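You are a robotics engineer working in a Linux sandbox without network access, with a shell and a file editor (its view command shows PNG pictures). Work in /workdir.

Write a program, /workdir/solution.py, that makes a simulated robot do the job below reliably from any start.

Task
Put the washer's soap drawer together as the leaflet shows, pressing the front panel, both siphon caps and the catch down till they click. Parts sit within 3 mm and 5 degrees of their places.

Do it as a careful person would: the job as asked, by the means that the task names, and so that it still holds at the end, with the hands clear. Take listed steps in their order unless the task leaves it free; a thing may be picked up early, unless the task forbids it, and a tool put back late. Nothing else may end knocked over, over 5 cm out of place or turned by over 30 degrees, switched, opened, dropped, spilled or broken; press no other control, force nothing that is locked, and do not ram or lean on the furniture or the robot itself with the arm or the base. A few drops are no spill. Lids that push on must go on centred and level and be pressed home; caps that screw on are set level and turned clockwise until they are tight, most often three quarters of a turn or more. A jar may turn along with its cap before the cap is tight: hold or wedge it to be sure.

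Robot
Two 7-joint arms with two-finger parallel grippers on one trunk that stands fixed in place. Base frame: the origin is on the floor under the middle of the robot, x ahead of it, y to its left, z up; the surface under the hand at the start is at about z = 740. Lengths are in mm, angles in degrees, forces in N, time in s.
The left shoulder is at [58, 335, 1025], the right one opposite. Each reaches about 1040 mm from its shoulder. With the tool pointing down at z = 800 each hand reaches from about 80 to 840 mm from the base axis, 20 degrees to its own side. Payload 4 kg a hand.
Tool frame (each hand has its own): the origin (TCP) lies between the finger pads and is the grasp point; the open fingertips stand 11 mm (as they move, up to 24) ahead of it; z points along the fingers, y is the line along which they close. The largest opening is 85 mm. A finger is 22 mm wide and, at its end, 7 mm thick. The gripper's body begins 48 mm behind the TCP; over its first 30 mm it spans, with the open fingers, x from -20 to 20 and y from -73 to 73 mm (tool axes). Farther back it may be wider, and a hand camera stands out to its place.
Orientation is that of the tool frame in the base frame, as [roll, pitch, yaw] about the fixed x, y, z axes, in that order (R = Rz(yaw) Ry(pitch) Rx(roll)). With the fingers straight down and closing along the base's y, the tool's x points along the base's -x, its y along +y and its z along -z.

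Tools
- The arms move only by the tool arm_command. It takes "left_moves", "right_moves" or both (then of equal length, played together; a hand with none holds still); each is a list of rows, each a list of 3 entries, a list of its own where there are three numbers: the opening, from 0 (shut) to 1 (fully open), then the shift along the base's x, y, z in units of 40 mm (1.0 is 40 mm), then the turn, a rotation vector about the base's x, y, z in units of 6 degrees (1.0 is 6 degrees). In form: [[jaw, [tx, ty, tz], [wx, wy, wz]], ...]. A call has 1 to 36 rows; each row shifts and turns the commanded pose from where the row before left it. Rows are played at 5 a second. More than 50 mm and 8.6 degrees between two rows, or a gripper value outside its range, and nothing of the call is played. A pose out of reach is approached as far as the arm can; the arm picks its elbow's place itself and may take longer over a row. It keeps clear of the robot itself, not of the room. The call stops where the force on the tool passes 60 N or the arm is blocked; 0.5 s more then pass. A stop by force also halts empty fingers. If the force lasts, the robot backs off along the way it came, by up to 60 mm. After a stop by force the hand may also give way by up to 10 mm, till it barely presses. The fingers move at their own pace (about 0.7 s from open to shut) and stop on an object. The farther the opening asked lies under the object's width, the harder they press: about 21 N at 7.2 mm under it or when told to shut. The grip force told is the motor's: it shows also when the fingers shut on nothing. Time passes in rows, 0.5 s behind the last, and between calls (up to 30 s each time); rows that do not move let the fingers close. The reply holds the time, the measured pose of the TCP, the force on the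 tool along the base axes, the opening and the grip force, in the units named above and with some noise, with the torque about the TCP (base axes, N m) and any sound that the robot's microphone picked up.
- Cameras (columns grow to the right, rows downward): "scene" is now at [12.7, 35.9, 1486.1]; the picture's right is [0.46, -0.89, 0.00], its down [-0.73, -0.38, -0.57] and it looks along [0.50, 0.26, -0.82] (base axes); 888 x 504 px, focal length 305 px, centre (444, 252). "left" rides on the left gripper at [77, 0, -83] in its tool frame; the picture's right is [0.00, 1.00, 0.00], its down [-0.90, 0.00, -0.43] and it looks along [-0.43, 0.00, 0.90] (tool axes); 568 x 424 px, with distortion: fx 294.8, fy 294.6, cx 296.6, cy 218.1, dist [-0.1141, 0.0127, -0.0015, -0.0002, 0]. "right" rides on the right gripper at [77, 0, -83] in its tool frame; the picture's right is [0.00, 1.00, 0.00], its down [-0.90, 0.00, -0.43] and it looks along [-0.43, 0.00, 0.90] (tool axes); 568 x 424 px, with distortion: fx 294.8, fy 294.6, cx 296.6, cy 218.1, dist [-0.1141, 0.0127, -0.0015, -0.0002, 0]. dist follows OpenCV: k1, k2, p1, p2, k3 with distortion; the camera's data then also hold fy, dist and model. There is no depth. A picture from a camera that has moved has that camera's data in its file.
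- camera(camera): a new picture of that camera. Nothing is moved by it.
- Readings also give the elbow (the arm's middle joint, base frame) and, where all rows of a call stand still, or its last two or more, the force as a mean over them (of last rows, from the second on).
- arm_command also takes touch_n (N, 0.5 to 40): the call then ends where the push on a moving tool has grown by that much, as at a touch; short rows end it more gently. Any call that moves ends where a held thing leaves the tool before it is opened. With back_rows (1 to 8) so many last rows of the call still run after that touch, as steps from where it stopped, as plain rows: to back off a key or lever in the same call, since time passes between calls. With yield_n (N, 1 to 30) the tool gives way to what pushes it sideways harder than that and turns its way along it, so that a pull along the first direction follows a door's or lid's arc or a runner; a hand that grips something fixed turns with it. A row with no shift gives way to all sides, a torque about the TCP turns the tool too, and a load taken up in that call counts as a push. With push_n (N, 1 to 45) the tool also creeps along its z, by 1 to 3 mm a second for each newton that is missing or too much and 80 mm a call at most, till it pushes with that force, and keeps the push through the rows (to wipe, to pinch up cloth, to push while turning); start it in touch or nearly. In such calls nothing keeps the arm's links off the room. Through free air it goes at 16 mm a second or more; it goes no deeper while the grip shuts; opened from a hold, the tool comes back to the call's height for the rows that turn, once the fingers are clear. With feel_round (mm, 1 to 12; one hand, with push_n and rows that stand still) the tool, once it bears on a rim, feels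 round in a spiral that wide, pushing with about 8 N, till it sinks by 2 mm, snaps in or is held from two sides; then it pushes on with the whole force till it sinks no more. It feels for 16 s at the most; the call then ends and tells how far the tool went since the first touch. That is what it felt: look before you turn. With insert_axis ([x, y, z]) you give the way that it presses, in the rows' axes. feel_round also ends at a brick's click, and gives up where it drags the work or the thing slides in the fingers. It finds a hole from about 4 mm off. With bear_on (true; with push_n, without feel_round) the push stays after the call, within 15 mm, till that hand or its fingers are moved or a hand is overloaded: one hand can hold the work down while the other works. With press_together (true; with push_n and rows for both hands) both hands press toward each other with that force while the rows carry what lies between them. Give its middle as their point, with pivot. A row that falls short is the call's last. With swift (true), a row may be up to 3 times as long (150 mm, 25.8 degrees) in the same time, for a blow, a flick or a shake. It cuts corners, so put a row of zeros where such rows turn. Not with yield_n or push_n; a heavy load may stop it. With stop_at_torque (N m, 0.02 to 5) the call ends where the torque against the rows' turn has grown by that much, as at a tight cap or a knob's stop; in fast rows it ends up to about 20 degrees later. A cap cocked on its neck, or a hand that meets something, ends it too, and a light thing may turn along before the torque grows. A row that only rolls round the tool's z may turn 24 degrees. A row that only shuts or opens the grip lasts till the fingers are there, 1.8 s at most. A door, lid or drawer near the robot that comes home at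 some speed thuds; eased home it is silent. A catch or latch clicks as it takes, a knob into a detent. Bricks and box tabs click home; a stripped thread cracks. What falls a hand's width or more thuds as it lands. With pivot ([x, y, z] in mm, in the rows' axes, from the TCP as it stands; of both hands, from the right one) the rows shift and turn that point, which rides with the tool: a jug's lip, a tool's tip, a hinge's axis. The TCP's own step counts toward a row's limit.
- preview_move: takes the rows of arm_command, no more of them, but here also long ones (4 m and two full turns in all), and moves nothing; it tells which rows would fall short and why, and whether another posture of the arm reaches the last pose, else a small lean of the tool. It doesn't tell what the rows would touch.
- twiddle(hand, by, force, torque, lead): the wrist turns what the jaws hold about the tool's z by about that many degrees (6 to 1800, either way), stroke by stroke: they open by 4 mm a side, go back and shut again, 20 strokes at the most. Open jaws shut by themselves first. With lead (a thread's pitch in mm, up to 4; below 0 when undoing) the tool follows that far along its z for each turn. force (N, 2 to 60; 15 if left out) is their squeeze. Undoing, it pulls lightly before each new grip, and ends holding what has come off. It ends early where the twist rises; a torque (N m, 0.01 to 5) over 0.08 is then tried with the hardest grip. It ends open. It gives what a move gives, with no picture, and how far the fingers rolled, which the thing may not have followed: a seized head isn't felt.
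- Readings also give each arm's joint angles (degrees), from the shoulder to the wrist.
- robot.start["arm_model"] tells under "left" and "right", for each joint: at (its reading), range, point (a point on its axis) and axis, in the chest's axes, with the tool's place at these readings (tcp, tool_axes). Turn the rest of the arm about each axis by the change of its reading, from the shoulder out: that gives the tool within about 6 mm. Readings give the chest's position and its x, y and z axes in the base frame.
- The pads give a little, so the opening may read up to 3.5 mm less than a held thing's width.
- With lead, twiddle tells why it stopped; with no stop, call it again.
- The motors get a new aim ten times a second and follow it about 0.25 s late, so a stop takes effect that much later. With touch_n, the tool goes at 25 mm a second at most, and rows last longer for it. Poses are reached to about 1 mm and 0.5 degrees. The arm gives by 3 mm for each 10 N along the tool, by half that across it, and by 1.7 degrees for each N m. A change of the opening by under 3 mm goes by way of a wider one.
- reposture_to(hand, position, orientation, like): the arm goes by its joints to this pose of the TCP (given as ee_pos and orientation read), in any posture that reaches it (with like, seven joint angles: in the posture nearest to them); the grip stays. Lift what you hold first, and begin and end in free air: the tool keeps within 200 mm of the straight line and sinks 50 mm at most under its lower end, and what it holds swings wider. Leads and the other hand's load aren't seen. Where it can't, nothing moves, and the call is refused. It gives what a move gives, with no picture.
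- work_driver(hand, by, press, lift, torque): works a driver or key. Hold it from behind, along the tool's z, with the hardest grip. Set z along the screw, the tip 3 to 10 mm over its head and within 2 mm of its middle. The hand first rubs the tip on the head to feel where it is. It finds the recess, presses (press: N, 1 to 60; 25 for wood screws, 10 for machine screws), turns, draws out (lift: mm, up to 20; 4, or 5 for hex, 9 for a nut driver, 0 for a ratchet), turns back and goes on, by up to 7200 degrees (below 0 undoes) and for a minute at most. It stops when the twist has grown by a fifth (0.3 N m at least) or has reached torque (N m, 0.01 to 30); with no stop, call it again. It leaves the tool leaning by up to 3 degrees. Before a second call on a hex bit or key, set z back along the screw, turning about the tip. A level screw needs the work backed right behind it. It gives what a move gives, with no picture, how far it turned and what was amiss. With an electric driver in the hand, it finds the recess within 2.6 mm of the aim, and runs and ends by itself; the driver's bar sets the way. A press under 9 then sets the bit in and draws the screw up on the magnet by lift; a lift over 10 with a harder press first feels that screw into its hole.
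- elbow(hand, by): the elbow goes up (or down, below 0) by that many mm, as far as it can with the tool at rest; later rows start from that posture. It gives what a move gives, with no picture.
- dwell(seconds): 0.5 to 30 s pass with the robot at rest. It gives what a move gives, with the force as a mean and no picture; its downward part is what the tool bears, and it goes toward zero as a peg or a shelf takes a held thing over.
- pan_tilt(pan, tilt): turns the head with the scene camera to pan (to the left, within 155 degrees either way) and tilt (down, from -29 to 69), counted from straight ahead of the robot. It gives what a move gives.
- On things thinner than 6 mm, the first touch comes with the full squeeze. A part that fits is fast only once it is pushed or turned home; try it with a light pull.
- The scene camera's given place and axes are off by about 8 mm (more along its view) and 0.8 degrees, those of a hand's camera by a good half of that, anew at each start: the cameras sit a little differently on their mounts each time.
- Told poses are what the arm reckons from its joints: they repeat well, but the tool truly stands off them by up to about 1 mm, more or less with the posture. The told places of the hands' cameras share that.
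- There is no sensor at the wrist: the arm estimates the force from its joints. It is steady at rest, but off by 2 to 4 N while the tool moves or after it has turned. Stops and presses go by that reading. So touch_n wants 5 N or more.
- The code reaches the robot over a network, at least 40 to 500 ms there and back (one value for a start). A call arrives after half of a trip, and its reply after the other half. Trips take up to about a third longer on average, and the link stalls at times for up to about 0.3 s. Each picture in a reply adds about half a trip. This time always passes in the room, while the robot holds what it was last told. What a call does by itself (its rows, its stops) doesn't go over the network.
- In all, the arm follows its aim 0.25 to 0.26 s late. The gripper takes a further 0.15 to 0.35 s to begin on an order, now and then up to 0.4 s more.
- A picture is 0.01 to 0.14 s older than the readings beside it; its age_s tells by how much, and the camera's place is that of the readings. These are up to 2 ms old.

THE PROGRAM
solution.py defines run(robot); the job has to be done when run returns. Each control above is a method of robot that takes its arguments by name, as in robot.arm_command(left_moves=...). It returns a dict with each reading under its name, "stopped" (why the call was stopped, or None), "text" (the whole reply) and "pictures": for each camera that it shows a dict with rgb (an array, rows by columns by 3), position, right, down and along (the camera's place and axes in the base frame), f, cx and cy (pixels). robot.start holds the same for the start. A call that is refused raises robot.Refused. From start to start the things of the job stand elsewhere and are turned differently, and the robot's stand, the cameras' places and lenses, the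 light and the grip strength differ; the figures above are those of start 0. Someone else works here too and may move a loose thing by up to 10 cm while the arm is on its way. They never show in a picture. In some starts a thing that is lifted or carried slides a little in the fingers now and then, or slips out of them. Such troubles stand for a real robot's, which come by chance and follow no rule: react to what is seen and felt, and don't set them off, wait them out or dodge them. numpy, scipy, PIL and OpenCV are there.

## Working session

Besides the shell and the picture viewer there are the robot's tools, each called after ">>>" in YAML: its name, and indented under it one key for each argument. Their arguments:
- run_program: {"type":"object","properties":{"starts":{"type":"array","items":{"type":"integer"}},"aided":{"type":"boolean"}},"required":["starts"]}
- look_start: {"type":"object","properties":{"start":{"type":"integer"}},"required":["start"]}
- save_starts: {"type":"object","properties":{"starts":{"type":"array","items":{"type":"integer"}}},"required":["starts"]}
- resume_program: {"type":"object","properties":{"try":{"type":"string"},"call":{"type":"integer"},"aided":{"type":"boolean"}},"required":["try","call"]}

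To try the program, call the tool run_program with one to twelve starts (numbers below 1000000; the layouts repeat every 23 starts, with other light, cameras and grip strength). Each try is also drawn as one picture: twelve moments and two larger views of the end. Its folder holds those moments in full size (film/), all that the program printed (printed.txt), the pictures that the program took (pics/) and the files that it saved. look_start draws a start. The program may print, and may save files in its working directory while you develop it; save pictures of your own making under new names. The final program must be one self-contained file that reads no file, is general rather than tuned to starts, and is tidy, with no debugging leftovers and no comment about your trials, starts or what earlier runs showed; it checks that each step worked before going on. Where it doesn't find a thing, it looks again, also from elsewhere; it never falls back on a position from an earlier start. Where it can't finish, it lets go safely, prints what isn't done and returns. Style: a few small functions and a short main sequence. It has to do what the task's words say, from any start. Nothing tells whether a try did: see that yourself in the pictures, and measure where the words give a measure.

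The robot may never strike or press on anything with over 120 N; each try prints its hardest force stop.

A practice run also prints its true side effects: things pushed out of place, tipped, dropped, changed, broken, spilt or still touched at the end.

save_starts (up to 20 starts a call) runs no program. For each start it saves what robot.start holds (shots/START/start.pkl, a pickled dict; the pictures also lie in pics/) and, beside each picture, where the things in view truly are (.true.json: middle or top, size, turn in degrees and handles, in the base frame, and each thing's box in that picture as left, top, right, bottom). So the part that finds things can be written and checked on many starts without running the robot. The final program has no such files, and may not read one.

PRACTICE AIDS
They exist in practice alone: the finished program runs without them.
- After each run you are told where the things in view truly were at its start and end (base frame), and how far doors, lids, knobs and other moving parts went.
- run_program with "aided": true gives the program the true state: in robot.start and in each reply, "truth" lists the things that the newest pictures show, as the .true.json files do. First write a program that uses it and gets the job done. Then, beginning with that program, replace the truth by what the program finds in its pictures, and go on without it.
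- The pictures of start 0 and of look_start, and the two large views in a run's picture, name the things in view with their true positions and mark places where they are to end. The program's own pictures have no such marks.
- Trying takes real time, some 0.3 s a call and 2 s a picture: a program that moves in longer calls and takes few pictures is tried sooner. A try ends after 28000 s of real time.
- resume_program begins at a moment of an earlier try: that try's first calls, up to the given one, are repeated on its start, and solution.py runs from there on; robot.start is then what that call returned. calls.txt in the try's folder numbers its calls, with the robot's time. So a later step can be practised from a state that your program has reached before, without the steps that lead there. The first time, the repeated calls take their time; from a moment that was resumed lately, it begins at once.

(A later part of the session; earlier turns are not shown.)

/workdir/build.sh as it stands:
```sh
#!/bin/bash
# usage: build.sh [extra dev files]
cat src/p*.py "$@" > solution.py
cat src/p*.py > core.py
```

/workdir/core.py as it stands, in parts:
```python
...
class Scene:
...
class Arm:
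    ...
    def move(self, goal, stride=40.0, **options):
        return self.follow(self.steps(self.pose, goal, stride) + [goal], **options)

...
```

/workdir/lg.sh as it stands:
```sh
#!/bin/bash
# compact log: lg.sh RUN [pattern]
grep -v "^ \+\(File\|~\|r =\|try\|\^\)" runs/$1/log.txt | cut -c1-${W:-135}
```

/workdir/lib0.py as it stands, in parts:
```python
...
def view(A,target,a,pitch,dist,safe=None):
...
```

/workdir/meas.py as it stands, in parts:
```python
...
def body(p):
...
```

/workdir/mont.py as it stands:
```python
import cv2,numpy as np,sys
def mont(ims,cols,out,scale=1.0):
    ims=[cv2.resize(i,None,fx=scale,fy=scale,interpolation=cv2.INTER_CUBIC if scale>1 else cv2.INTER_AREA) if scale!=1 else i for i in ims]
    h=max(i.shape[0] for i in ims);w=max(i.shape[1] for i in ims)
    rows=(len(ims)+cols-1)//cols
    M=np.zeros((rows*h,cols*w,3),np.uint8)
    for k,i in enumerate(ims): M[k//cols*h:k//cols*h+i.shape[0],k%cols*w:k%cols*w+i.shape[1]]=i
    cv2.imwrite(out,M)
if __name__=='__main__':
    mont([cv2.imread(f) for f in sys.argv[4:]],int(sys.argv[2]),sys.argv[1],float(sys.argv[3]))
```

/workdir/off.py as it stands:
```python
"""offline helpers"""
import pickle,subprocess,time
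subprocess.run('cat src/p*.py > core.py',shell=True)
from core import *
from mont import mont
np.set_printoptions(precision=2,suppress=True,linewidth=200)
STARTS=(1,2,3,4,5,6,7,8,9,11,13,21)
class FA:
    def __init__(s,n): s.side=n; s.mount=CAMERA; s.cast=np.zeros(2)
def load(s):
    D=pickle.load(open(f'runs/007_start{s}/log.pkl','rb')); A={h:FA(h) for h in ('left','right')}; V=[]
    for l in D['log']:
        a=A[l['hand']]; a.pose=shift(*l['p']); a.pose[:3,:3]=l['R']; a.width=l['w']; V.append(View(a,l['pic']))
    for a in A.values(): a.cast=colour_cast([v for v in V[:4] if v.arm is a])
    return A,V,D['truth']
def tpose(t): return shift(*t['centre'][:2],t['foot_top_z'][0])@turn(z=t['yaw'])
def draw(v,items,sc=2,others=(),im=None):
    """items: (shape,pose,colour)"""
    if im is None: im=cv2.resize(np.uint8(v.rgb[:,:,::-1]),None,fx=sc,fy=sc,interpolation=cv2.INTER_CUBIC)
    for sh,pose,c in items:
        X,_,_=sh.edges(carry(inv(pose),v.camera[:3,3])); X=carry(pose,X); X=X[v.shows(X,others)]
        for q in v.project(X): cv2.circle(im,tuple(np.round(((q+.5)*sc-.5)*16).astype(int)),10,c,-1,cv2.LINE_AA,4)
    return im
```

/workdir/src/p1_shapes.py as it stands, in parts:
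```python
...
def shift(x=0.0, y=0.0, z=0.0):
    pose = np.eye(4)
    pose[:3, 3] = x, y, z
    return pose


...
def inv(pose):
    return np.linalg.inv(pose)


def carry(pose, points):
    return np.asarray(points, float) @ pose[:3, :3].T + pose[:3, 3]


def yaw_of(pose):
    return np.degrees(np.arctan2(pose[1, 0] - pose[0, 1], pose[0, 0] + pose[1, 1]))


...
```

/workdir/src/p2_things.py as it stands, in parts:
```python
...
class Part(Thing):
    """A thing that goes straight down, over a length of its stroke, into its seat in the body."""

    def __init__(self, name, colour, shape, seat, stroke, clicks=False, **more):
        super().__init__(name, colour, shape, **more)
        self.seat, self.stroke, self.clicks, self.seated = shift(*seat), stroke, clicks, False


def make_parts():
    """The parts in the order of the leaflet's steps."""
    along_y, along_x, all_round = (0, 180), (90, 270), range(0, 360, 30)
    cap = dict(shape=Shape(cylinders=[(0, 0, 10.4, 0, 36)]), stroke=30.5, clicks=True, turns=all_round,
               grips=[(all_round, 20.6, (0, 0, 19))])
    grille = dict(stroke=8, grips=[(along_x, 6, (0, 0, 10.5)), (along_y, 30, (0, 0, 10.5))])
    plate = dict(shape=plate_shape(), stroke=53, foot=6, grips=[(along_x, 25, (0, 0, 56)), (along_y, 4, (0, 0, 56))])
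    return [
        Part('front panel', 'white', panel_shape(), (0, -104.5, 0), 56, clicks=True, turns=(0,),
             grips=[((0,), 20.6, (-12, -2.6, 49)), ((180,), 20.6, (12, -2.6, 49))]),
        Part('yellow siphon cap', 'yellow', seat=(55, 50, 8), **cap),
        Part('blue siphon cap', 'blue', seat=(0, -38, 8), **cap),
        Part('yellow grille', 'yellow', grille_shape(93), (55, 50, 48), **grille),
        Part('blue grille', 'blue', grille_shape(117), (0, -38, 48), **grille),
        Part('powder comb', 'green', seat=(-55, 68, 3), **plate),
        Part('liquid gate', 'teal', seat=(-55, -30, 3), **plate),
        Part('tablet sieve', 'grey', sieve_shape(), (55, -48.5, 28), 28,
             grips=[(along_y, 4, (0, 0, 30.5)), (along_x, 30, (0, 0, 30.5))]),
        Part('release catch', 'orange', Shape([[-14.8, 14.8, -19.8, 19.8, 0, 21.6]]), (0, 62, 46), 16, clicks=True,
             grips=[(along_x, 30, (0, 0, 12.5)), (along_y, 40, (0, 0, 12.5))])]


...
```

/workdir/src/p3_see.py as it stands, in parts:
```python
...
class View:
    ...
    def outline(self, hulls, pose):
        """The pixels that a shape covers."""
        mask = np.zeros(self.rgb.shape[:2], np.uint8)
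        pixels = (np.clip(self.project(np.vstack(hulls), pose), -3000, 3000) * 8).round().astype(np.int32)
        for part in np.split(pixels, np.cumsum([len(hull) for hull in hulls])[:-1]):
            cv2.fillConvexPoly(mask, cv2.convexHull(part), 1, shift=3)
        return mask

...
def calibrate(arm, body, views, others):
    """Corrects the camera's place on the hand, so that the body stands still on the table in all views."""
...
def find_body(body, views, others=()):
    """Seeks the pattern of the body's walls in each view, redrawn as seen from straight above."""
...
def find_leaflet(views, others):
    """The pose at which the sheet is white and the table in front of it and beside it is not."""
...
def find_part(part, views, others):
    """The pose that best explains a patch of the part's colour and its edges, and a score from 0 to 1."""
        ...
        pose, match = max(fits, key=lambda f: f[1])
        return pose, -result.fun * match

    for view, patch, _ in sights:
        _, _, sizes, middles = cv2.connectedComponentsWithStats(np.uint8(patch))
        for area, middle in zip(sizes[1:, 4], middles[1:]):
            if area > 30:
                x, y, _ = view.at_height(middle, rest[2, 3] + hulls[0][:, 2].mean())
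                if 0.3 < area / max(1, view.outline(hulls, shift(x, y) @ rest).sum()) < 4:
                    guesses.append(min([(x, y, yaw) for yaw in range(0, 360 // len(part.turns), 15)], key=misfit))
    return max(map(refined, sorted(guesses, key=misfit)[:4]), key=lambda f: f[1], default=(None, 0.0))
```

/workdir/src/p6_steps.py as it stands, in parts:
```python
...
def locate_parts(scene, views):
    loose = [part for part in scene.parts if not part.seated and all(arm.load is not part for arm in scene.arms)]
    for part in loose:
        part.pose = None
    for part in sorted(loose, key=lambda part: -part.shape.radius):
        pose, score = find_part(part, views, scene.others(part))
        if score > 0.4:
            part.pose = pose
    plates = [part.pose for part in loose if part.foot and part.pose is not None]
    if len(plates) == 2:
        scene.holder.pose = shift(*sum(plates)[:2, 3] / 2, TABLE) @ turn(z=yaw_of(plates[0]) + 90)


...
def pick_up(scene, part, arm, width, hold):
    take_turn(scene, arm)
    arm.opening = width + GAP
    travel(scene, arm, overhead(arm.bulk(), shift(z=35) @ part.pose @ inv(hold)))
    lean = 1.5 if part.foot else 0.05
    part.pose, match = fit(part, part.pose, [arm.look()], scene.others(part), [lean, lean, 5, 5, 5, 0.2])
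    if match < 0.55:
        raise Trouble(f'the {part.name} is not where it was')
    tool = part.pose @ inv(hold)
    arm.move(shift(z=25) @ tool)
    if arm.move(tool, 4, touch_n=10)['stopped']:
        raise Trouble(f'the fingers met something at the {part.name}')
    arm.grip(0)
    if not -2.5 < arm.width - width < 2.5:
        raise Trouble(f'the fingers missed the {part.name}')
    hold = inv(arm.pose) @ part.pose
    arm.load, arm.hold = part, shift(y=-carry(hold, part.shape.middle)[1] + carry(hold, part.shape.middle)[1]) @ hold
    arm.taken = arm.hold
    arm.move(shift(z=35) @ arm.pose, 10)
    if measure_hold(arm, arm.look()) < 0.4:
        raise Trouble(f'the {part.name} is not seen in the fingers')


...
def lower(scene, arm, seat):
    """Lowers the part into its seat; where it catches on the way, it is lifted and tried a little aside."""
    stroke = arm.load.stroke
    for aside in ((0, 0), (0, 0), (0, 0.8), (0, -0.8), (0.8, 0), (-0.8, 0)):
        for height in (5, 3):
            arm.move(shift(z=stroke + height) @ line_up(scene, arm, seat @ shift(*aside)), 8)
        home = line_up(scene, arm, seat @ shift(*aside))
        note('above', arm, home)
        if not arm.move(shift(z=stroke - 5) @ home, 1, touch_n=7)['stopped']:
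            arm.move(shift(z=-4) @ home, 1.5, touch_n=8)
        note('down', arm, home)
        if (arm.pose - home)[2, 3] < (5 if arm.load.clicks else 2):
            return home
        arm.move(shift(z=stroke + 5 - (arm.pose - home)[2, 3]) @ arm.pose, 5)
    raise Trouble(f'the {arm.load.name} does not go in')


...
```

```bash
cd /workdir; cat > t2.py <<'E'
from off import *
import sys
class R: start=pickle.load(open('shots/0/start.pkl','rb'))
TN={'front panel':'drawer front panel','drawer body':'soap drawer body'}
def err(p,t,sym=360):
    q=tpose(t); return np.r_[p[:3,3]-q[:3,3],(yaw_of(p)-t['yaw']+sym/2)%sym-sym/2]
for s in map(int,sys.argv[1:]):
    A,V,T=load(s); S=Scene(R); body,parts,leaf=S.body,S.parts,S.leaflet; t0=time.time()
    body.pose,m=find_body(body,V[:2]); o=f'{s} '
    for a in A.values():
        ok=calibrate(a,body,[v for v in V if v.arm is a],[]); o+=f"{ok} {err(body.pose,T['soap drawer body'])[[0,1,3]].round(1)}"
    leaf.pose=find_leaflet(V[:4],[body]); known=[body,leaf]
    for p in sorted(parts,key=lambda p:-p.shape.radius):
        p.pose,sc=find_part(p,V[:4],known)
        if p.pose is None: o+=f' {p.name} NONE'; continue
        _,sc2=find_part(p,V[:4],known+[p])
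        known.append(p); n=TN.get(p.name,p.name)
        e=err(p.pose,T[n],360/len(p.turns))[[0,1,3]] if n in T else np.zeros(3)
        if 'cap' in n: e[2]=0
        o+=f' {p.name[:2]+p.name[-3:]} {sc*100:.0f}/{sc2*100:.0f}'+(str(e.round(0)) if abs(e).max()>2 else '')
    print(o,'t',round(time.time()-t0,1))
E
(python3 t2.py 1 2 3 4 5 6 & python3 t2.py 7 8 9 11 13 21; wait)
```

```text
7 True [ 0.1 -0.7 -0.3]True [ 0.4 -1.4 -0.4] frnel 94/10 bllle 86/0 taeve 79/10 yelle 63/0 poomb 34/0 liate 57/0 retch 87/0 yecap 83/0 blcap 97/0 t 16.9
8 True [3.9 2.5 0.2]True [-0.6  0.1  0.3] frnel 75/54[3. 3. 0.] bllle 54/1[ 4.  3. -0.] taeve 64/18 yelle 50/0 poomb 33/0[4. 3. 0.] liate 32/0[3. 3. 0.] retch 85/0[4. 3. 0.] yecap 64/0[2. 4. 0.] blcap 91/1[4. 2. 0.] t 22.0
9 True [-1.4  0.4  0.2]True [-0.9  0.6  0.2] frnel 65/50[-2. -1. -0.] bllle 80/0 taeve 87/8 yelle 88/0 poomb 52/0 liate 58/0 retch 76/0 yecap 83/0 blcap 88/0 t 15.7
11 True [ 0.4 -0.3  0. ]True [ 0.6 -0.7 -0. ] frnel 91/29 bllle 81/0 taeve 83/19 yelle 72/2 poomb 61/0 liate 60/0 retch 86/0 yecap 91/0 blcap 86/0 t 18.4
13 True [ 0.5 -0.1  0.4]True [-0.4  0.1  0.4] frnel 93/42 bllle 83/4 taeve 79/7 yelle 72/0 poomb 47/0 liate 52/0 retch 86/0 yecap 84/0 blcap 87/0 t 15.9
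21 True [-0.2 -0.2  0.4]True [ 0.5 -0.1  0.3] frnel 57/25 bllle 77/0 taeve 89/24 yelle 84/2 poomb 54/0 liate 64/0 retch 73/0 yecap 81/0 blcap 88/0 t 22.0
1 True [-1.   1.3 -0.3]True [-1.2  0.4 -0.4] frnel 92/12 bllle 93/6 taeve 69/10 yelle 69/0 poomb 42/0 liate 50/0 retch 87/0 yecap 89/0 blcap 90/0 t 20.7
2 True [ 0.1  0.1 -0.2]True [ 0.3 -0.7 -0.5] frnel 94/18 bllle 93/2 taeve 77/17 yelle 80/0[ 1. -2. -0.] poomb 54/0 liate 53/0 retch 89/0 yecap 90/0 blcap 89/2 t 20.2
3 True [-0.5  0.1  0.2]True [-0.8 -1.1  0. ] frnel 89/60[-2. -0.  0.] bllle 93/0 taeve 93/19 yelle 65/0 poomb 48/0 liate 56/0 retch 89/0 yecap 94/0 blcap 92/0 t 18.2
4 True [ 1.1 -0.3 -0.2]True [ 0.6  0.3 -0.3] frnel 93/14 bllle 82/2 taeve 72/29 yelle 71/0 poomb 51/0 liate 58/0 retch 88/0 yecap 83/0 blcap 88/0 t 20.1
5 True [ 1.1 -0.4  0.3]True [ 0.3 -0.8  0.3] frnel 88/26 bllle 85/0 taeve 91/14 yelle 73/0 poomb 49/0 liate 55/0 retch 88/0 yecap 65/0 blcap 96/4 t 20.9
6 True [-0.6 -0.1  0.4]True [-0.4 -0.5  0.4] frnel 95/22 bllle 80/0 taeve 88/12 yelle 74/0 poomb 48/0 liate 60/0 retch 84/0 yecap 69/0 blcap 96/0 t 18.7
```

```bash
cd /workdir; cat > t7.py <<'E'
from off import *
import sys,core
class R: start=pickle.load(open('shots/0/start.pkl','rb'))
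_f=core.fit
for s in map(int,sys.argv[1:]):
    A,V,T=load(s); S=Scene(R); body,parts,leaf=S.body,S.parts,S.leaflet
    core.fit=_f
    body.pose,m=find_body(body,V[:2])
    for a in A.values(): calibrate(a,body,[v for v in V if v.arm is a],[])
    leaf.pose=find_leaflet(V[:4],[body]); known=[body,leaf]
    def f(*a):
        r=_f(*a); print('   ',r[0][:2,3].round(),round(yaw_of(r[0])),round(r[1],2)); return r
    core.fit=f
    p=parts[0]; print(s,T['drawer front panel']['centre'],T['drawer front panel']['yaw']); p.pose,sc=find_part(p,V[:4],known); print(sc)
E
python3 t7.py 3 9 & python3 t7.py 21 13 > /tmp/o; wait; cat /tmp/o
```

```text
3 [542.0, 368.0, 773.0] 27.0
    [540. 368.] 27 0.92
    [541. 364.] -152 0.41
    [540. 368.] 27 0.93
    [542. 364.] -152 0.41
    [957. 861.] 180 0.78
    [957. 871.] 0 0.96
    [ 646. -813.] 180 0.57
    [ 646. -805.] -4 0.13
0.8915329833387259
9 [747.0, 256.0, 773.0] 62.0
    [751. 254.] -118 0.33
    [745. 255.] 62 0.72
    [751. 254.] -118 0.36
    [745. 255.] 62 0.72
    [663. 810.] -161 0.07
    [662. 808.] 18 0.13
    [ 688. -911.] 152 0.13
    [ 690. -902.] -32 0.05
0.648664015886519
21 [552.0, 211.0, 773.0] 157.0
    [554. 216.] -23 0.48
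    [552. 211.] 157 0.68
    [612. 775.] 36 0.09
    [610. 780.] -146 0.06
    [347.   4.] 92 0.07
    [352.   4.] -86 0.06
    [350.  -4.] 94 0.07
    [353.  -4.] -86 0.05
0.5706781279847183
13 [645.0, 334.0, 773.0] 1.0
    [645. 334.] 1 0.96
    [641. 331.] -179 0.34
    [645. 334.] 1 0.95
    [644. 331.] -179 0.24
    [1066.  871.] 0 0.61
    [1067.  871.] 180 0.07
    [803. 912.] -153 0.27
    [805. 908.] 27 0.22
0.9293494739317235
```

```bash
cd /workdir; python3 - <<'E'
def sub(f,a,b,n=1):
    s=open(f).read(); assert s.count(a)>=1,(f,a); open(f,'w').write(s.replace(a,b))
f='src/p3_see.py'
sub(f,"if 0.3 < area / max(1, view.outline(hulls, shift(x, y) @ rest).sum()) < 4:","if abs(y) < 600 and 0.3 < area / max(1, view.outline(hulls, shift(x, y) @ rest).sum()) < 4:")
f='src/p2_things.py'
sub(f,'''    """A thing that goes straight down, over a length of its stroke, into its seat in the body."""

    def __init__(self, name, colour, shape, seat, stroke, clicks=False, **more):
        super().__init__(name, colour, shape, **more)
        self.seat, self.stroke, self.clicks, self.seated = shift(*seat), stroke, clicks, False
''','''    """A thing that goes straight down, over a length of its stroke, into its seat in the body. On the way
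    it keeps to one side of its play, by the nudge along y, where that makes room for a finger."""

    def __init__(self, name, colour, shape, seat, stroke, clicks=False, nudge=0.0, **more):
        super().__init__(name, colour, shape, **more)
        self.seat, self.stroke, self.clicks, self.nudge, self.seated = shift(*seat), stroke, clicks, nudge, False
''')
sub(f,"56, clicks=True, turns=(0,),","56, clicks=True, nudge=1.5, turns=(0,),")
f='src/p6_steps.py'
sub(f,"score > 0.4","score > 0.3")
sub(f,"""    hold = inv(arm.pose) @ part.pose
    arm.load, arm.hold = part, shift(y=-carry(hold, part.shape.middle)[1] + carry(hold, part.shape.middle)[1]) @ hold
    arm.taken = arm.hold
""","""    arm.load = part
    arm.hold = arm.taken = inv(arm.pose) @ part.pose
""")
sub(f,"arm.move(shift(z=-4) @ home, 1.5, touch_n=8)","arm.move(home @ arm.hold @ shift(0, arm.load.nudge, -4) @ inv(arm.hold), 1.5, touch_n=8)")
E
./build.sh dev.py; python3 -c "import solution"
```

```text
(no output)
```

>>> run_program:
  starts: [14,3]

```text
start 14: the program ran to its end; ended at 211 s after 111 calls; force stops 0; side effects: none; picture: runs/013_start14/film.png
truly, at the start (base frame, mm): soap drawer body middle [587.0, -27.0, 771.0], turned -178.0 degrees; blue grille middle [406.0, -1.0, 753.0], turned 58.0 degrees; yellow grille middle [551.0, -227.0, 753.0], turned -49.0 degrees; tablet sieve middle [517.0, -400.0, 762.0], turned 170.0 degrees; liquid gate middle [652.0, -317.0, 781.0], turned -116.0 degrees; powder comb middle [687.0, -335.0, 781.0], turned -116.0 degrees; blue siphon cap middle [597.0, 108.0, 758.0], turned -26.0 degrees; yellow siphon cap middle [643.0, -236.0, 758.0], turned 106.0 degrees; release catch middle [442.0, 115.0, 751.0], turned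 -107.0 degrees; drawer front panel middle [570.0, 258.0, 773.0], turned -161.0 degrees; small pine holder middle [670.0, -326.0, 753.0], turned -26.0 degrees
truly, at the end (base frame, mm): soap drawer body middle [585.0, -28.0, 771.0], turned -178.0 degrees; blue grille middle [406.0, -1.0, 753.0], turned 58.0 degrees; yellow grille middle [501.0, -197.0, 753.0], turned -51.0 degrees; tablet sieve middle [517.0, -400.0, 762.0], turned 170.0 degrees; liquid gate middle [652.0, -317.0, 781.0], turned -116.0 degrees; powder comb middle [687.0, -335.0, 781.0], turned -116.0 degrees; blue siphon cap middle [584.0, 10.0, 766.0], turned 72.0 degrees; yellow siphon cap middle [533.0, -80.0, 766.0], turned -180.0 degrees; release catch middle [442.0, 115.0, 751.0], turned -107.0 degrees; drawer front panel middle [581.0, 77.0, 774.0], turned -177.0 degrees; small pine holder middle [670.0, -326.0, 753.0], turned -26.0 degrees; leaflet middle [852.0, -72.0, 873.0], turned -86.0 degrees
rt, arm, width, hold)
    ~~~~~~~^^^^^^^^^^^^^^^^^^^^^^^^^^^^^^^
  File "solution.py", line 1014, in pick_up
    r = _pick(scene, part, arm, width, hold); log('  held', arm.width, untwist(inv(hold) @ arm.hold) if arm.load else None); return r
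  File "solution.py", line 886, in pick_up
    raise Trouble(f'the fingers missed the {part.name}')
<run_path>.Trouble: the fingers missed the yellow grille

start 3: the program ran to its end; ended at 134 s after 65 calls; force stops 0; side effects: none; picture: runs/013_start3/film.png
truly, at the start (base frame, mm): soap drawer body middle [627.0, 33.0, 771.0], turned 96.0 degrees; blue grille middle [517.0, 193.0, 753.0], turned -83.0 degrees; yellow grille middle [445.0, -37.0, 753.0], turned 68.0 degrees; tablet sieve middle [524.0, -289.0, 762.0], turned -106.0 degrees; liquid gate middle [627.0, -221.0, 781.0], turned -102.0 degrees; powder comb middle [667.0, -229.0, 781.0], turned -102.0 degrees; blue siphon cap middle [719.0, 246.0, 758.0], turned -70.0 degrees; yellow siphon cap middle [582.0, -115.0, 758.0], turned 155.0 degrees; release catch middle [404.0, 280.0, 751.0], turned -103.0 degrees; drawer front panel middle [542.0, 368.0, 773.0], turned 27.0 degrees; small pine holder middle [647.0, -225.0, 753.0], turned -12.0 degrees
truly, at the end (base frame, mm): soap drawer body middle [626.0, 32.0, 771.0], turned 96.0 degrees; blue grille middle [517.0, 193.0, 753.0], turned -83.0 degrees; yellow grille middle [445.0, -37.0, 753.0], turned 68.0 degrees; tablet sieve middle [524.0, -289.0, 762.0], turned -106.0 degrees; liquid gate middle [627.0, -221.0, 781.0], turned -102.0 degrees; powder comb middle [667.0, -229.0, 781.0], turned -102.0 degrees; blue siphon cap middle [719.0, 246.0, 758.0], turned -70.0 degrees; yellow siphon cap middle [505.0, -146.0, 758.0], turned 153.0 degrees; release catch middle [404.0, 280.0, 751.0], turned -103.0 degrees; drawer front panel middle [730.0, 43.0, 774.0], turned 96.0 degrees; small pine holder middle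 [647.0, -225.0, 753.0], turned -12.0 degrees; leaflet middle [875.0, 102.0, 873.0], turned -87.0 degrees
m, width, hold)
    ~~~~~~~^^^^^^^^^^^^^^^^^^^^^^^^^^^^^^^
  File "solution.py", line 1014, in pick_up
    r = _pick(scene, part, arm, width, hold); log('  held', arm.width, untwist(inv(hold) @ arm.hold) if arm.load else None); return r
  File "solution.py", line 879, in pick_up
    raise Trouble(f'the {part.name} is not where it was')
<run_path>.Trouble: the yellow siphon cap is not where it was
```

```bash
cd /workdir; ./lg.sh 013_start14 | sed -n '/PICK/,/Traceback/p' | head -75; ./lg.sh 013_start3 | sed -n '/PICK/,/Traceback/p' | grep -v "fit drawer"; tail -8 runs/013_start14/calls.txt
```

```text
  53.1 PICK front panel left 20.6 tilt 0 [ 569.1  257.6  740.1 -161.2    0. ]
  64.6    fit front panel v [10] [ 0.  -0.  -0.2  0.3  0.1  0.1] 0.78
  71.6    fit front panel v [11] [-0.2  0.2  0.  -0.1 -0.1 -0.5] 0.79
  71.6    fit front panel v [11] [-0.  -0.1  0.  -0.   0.  -0.4] 0.82
  71.6   held 20.8 [ 0.4  0.1 -0.   0.   0.6  0.7]
  74.6    fit front panel v [12] [-0.3  0.9  0.  -0.   0.  -0.7] 0.77
  74.6    fit front panel v [12] [-0.2 -0.2  0.  -0.1  0.  -1. ] 0.85
  74.6    fit drawer body v [12] [-0.  -0.2  0.1 -0.1  0.   0.1] 0.84
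  76.7    fit front panel v [13] [-0.4  0.3 -0.  -0.1 -0.1 -0.5] 0.75
  76.7    fit front panel v [13] [-0.2 -0.1  0.  -0.   0.1 -0.7] 0.81
  76.7    fit drawer body v [13] [ 0.  -0.2  0.1 -0.2  0.2  0.1] 0.82
  78.2    fit front panel v [14] [-0.4  0.8  0.1 -0.   0.  -0.7] 0.83
  78.2    fit front panel v [14] [-0.1  0.   0.  -0.1  0.  -0.9] 0.87
  78.2    fit drawer body v [14] [ 0.1 -0.2 -0.  -0.1 -0.1  0.1] 0.82
  79.7    fit front panel v [15] [-0.3  0.4 -0.  -0.1 -0.1 -0.5] 0.75
  79.7    fit front panel v [15] [-0.1  0.   0.  -0.   0.1 -0.8] 0.81
  79.7    fit drawer body v [15] [ 0.  -0.1 -0.   0.2 -0.2  0.5] 0.84
  79.7    above [  0.2  -0.4  -0.1  -0.2  -1.2 -58.9] F [ 1.7 -0.2 -1.8] w 20.8
  90.4    > left stopped in row 35 (left hand): TOUCH | 
  90.4    down [ 0.2  0.1  0.  -0.7  0.4 -4.1] F [-1.3  0.1  0.4] w 20.8
  93.5    > left  | heard: snap
  93.5    press 16 [-0.   0.2  0.  -0.3  0.4 -1.1] F [-1.4  0.8 10.5] w 20.8
  97.7    fit drawer body v [16] [-0.1 -0.2  0.  -0.4 -0.7 -0.3] 0.83
  97.7    fit front panel v [16] [-0.5 -0.9 -0.1  0.9 -0.1  2.8] 0.93
  97.7 PICK yellow siphon cap right 20.6 tilt 0 [ 642.8 -236.6  740.    18.5    0. ]
 108.3    fit yellow siphon cap v [17] [ 0.  -0.   0.   0.5  0.5  0. ] 0.94
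 115.2    fit yellow siphon cap v [18] [ 0.  -0.1 -0.  -0.3  0.1 -0.1] 0.85
 115.2    fit yellow siphon cap v [18] [ 0.1 -0.7 -0.   0.6  0.1 -0.6] 0.85
 115.2   held 20.8 [ 0.1 -0.  -0.2 -0.1  0.6 -0.5]
 119.0    fit yellow siphon cap v [19] [ 0.  -0.   0.  -0.1 -0.  -0. ] 0.99
 119.0    fit yellow siphon cap v [19] [ 0.  -0.7 -0.   0.6  0.  -0.6] 0.99
 119.0    fit drawer body v [19] [-0.  -0.1 -0.1  0.4  0.4 -0.1] 0.69
 121.5    fit yellow siphon cap v [20] [ 0.1 -0.1  0.  -0.1 -0.1 -0. ] 0.74
 121.5    fit yellow siphon cap v [20] [ 0.1 -1.2 -0.   1.   0.1 -1. ] 0.79
 121.5    fit drawer body v [20] [-0.1 -0.1  0.1 -0.1 -0.1 -0.1] 0.71
 123.0    fit yellow siphon cap v [21] [ 0.  -0.1 -0.  -0.1  0.   0. ] 0.81
 123.0    fit yellow siphon cap v [21] [ 0.  -0.3  0.   0.2 -0.  -0.2] 0.78
 123.0    fit drawer body v [21] [-0.1 -0.1 -0.   0.   0.1 -0.1] 0.70
 124.4    fit yellow siphon cap v [22] [ 0.1 -0.   0.  -0.1 -0.  -0. ] 0.67
 124.4    fit yellow siphon cap v [22] [ 0.1 -1.   0.   0.8  0.  -0.8] 0.68
 124.4    fit drawer body v [22] [-0.1 -0.1  0.  -0.3  0.  -0.1] 0.71
 124.4    above [  0.3   0.3   0.    0.1   0.7 -33.5] F [ 0.1 -2.5  0. ] w 20.8
 132.5    > right stopped in row 21 (right hand): TOUCH | 
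 132.5    down [-0.1 -0.2  0.   0.5 -0.5 -1.2] F [-0.8 -0.2  1.2] w 20.8
 136.1    > right stopped in row 12 (right hand): TOUCH | heard: snap
 136.1    press 16 [-0.1 -0.2  0.   0.4 -0.4 -0. ] F [ 0.3 -0.6  0.1] w 20.8
 139.5    fit drawer body v [23] [ 0.  -0.1  0.   0.3  0.1  0.1] 0.72
 139.5    fit yellow siphon cap v [23] [-0.  -1.1  0.   1.4 -0.1  2. ] 0.63
 139.5 PICK blue siphon cap left 20.6 tilt 24 [596.1 107.8 739.9  21.6   0. ]
 148.6    fit blue siphon cap v [24] [-0.   0.  -0.   0.2  0.6  0. ] 0.72
 155.5    fit blue siphon cap v [25] [-0.3  0.1 -0.2 -0.1  0.5 -0. ] 0.67
 155.5    fit blue siphon cap v [25] [-0.  -9.7 -0.  -1.1 -0.1  0.6] 0.95
 155.5   held 20.8 [ 8.5 -4.6  0.5  2.6  5.  -0.8]
 160.1    joints left [69.1, 42.6, 40.9, 99.4, -9.0, 20.3, -37.1]
 160.1    fit blue siphon cap v [26] [ 0.  -0.1  0.  -0.1 -0.   0. ] 0.44
 160.1    fit blue siphon cap v [26] [ 0.  -0.7  0.  -0.1 -0.   0.2] 0.46
 160.1    fit drawer body v [26] [ 0.1  0.1 -0.  -0.8  0.1 -0.3] 0.91
 162.6    fit blue siphon cap v [27] [ 0.  -0.3  0.  -0.4 -0.  -0. ] 0.53
 162.6    fit blue siphon cap v [27] [-0.   0.5 -0.   0.  -0.  -0. ] 0.55
 162.6    fit drawer body v [27] [ 0.1  0.   0.   0.2 -0.1 -0.8] 0.87
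 164.0    fit blue siphon cap v [28] [ 0.  -0.3  0.  -0.3 -0.  -0. ] 0.50
 164.0    fit blue siphon cap v [28] [ 0.   0.4  0.  -0.2 -0.1  0.3] 0.45
 164.0    fit drawer body v [28] [ 0.1  0.  -0.  -0.1  0.1 -0.8] 0.86
 165.5    fit blue siphon cap v [29] [ 0.  -0.3  0.  -0.3 -0.1 -0. ] 0.58
 165.5    fit blue siphon cap v [29] [-0.   0.2 -0.   0.  -0.  -0.1] 0.58
 165.5    fit drawer body v [29] [ 0.1  0.   0.  -0.  -0.2 -0.7] 0.86
 165.5    above [ -0.1  -0.1   0.   19.   -0.4 -28.1] F [-3.2  0.4  0.6] w 20.8
 168.6    > left stopped in row 10 (left hand): TOUCH | 
 168.6    down [  0.2  -0.    0.3  17.3   0.5 -24.2] F [ 0.1 -0.7  1.8] w 20.8
 169.8    fit blue siphon cap v [30] [ 0.  -0.3  0.  -0.3 -0.1 -0. ] 0.67
 169.8    fit blue siphon cap v [30] [ 0.  -0.1  0.  -0.2 -0.   0.2] 0.67
 169.8    fit drawer body v [30] [ 0.   0.1  0.   0.  -0.3 -0.6] 0.88
 171.3    fit blue siphon cap v [31] [ 0.  -0.2  0.  -0.2 -0.1 -0. ] 0.51
 171.3    fit blue siphon cap v [31] [-0.   0.5 -0.   0.2  0.  -0.2] 0.56
 171.3    fit drawer body v [31] [ 0.   0.  -0.   0.2  0.1 -0.6] 0.87
  51.0 PICK front panel left 20.6 tilt 8 [540.6 367.9 740.1  27.2   0. ]
  61.2    fit front panel v [10] [ 0.  -0.  -0.2  0.8  0.1 -0. ] 0.73
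  67.3    fit front panel v [11] [ 0.2  0.4 -0.1 -0.3  0.8 -1. ] 0.76
  67.3    fit front panel v [11] [ 0.1  0.1 -0.  -0.1 -0.  -0.3] 0.75
  67.3   held 20.8 [ 0.3 -0.3  0.3 -0.1  0.2  0.8]
  71.6    fit front panel v [12] [ 0.3  0.5  0.  -0.3  0.8 -0.9] 0.74
  71.6    fit front panel v [12] [ 0.1  0.  -0.  -0.1  0.  -0.5] 0.72
  73.4    fit front panel v [13] [ 0.4  0.5  0.  -0.4  0.8 -0.9] 0.75
  73.4    fit front panel v [13] [ 0.2  0.1 -0.1 -0.1  0.  -0.5] 0.70
  74.6    fit front panel v [14] [ 0.3  0.5  0.1 -0.4  0.8 -0.9] 0.76
  74.6    fit front panel v [14] [ 0.1  0.1 -0.  -0.1  0.  -0.5] 0.74
  75.9    fit front panel v [15] [ 0.4  0.5  0.1 -0.4  0.8 -0.9] 0.75
  75.9    fit front panel v [15] [ 0.2  0.1 -0.1 -0.1  0.  -0.6] 0.75
  75.9    above [ -0.   -0.   -0.1  -8.1   0.2 -58.6] F [ 1.1  1.6 -0.4] w 20.8
  86.3    > left stopped in row 35 (left hand): TOUCH | 
  86.3    down [ 0.1  0.1 -0.1 -1.  -0.6 -6.1] F [-2.7  1.9  0.8] w 20.8
  89.3    fit front panel v [16] [ 0.4  0.5  0.1 -0.4  0.8 -1. ] 0.75
  89.3    fit front panel v [16] [ 0.3 -0.  -0.1 -0.1  0.  -0.9] 0.75
  90.5    fit front panel v [17] [ 0.4  0.5  0.2 -0.4  0.8 -0.9] 0.75
  90.5    fit front panel v [17] [ 0.2  0.  -0.1 -0.1  0.  -0.6] 0.74
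  91.8    fit front panel v [18] [ 0.4  0.5  0.1 -0.4  0.8 -1. ] 0.75
  91.8    fit front panel v [18] [ 0.2 -0.  -0.1 -0.1  0.  -0.9] 0.75
  91.8    above [ -0.   -0.    0.1  -8.6   0.6 -58.3] F [-1.  -0.7 -2. ] w 20.8
 101.9    > left stopped in row 34 (left hand): TOUCH | 
 101.9    down [-0.2  0.1  0.1 -1.4  0.  -5.6] F [0.  0.8 0.4] w 20.8
 105.1    fit front panel v [19] [ 0.1  0.5  0.3 -0.3  0.8 -0.8] 0.79
 105.1    fit front panel v [19] [-0.1  0.1  0.  -0.1 -0.  -0.4] 0.81
 106.3    fit front panel v [20] [ 0.1  0.5  0.3 -0.3  0.8 -0.8] 0.78
 106.3    fit front panel v [20] [ 0.2 -0.3 -0.1 -0.2 -0.  -1.5] 0.79
 107.5    fit front panel v [21] [ 0.1  0.6  0.4 -0.4  0.8 -0.9] 0.77
 107.5    fit front panel v [21] [ 0.2 -0.1 -0.1 -0.1  0.1 -1.3] 0.79
 107.5    above [ -0.    0.2   0.1  -8.2   0.2 -58.6] F [-0.6  0.3 -1.9] w 20.8
 118.2    > left  | heard: snap
 119.2    down [-0.1  0.1 -0.2 -0.3  0.5 -2.2] F [-2.6 -0.2  8.4] w 20.8
 123.1    fit front panel v [22] [ 0.8 -1.6 -0.   1.3  0.9  4.5] 0.84
 123.1 PICK yellow siphon cap right 20.6 tilt 0 [ 581.8 -114.9  739.9 -169.8    0. ]
 134.0    fit yellow siphon cap v [23] [-0.  0. -0.  0.  0.  0.] 0.00
 134.0 Traceback (most recent call last):
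104 196.8 s arm_command
105 197.0 s camera
106 202.2 s arm_command
107 205.5 s arm_command
108 205.6 s camera
109 207.1 s arm_command
110 209.3 s arm_command
111 210.8 s arm_command
```

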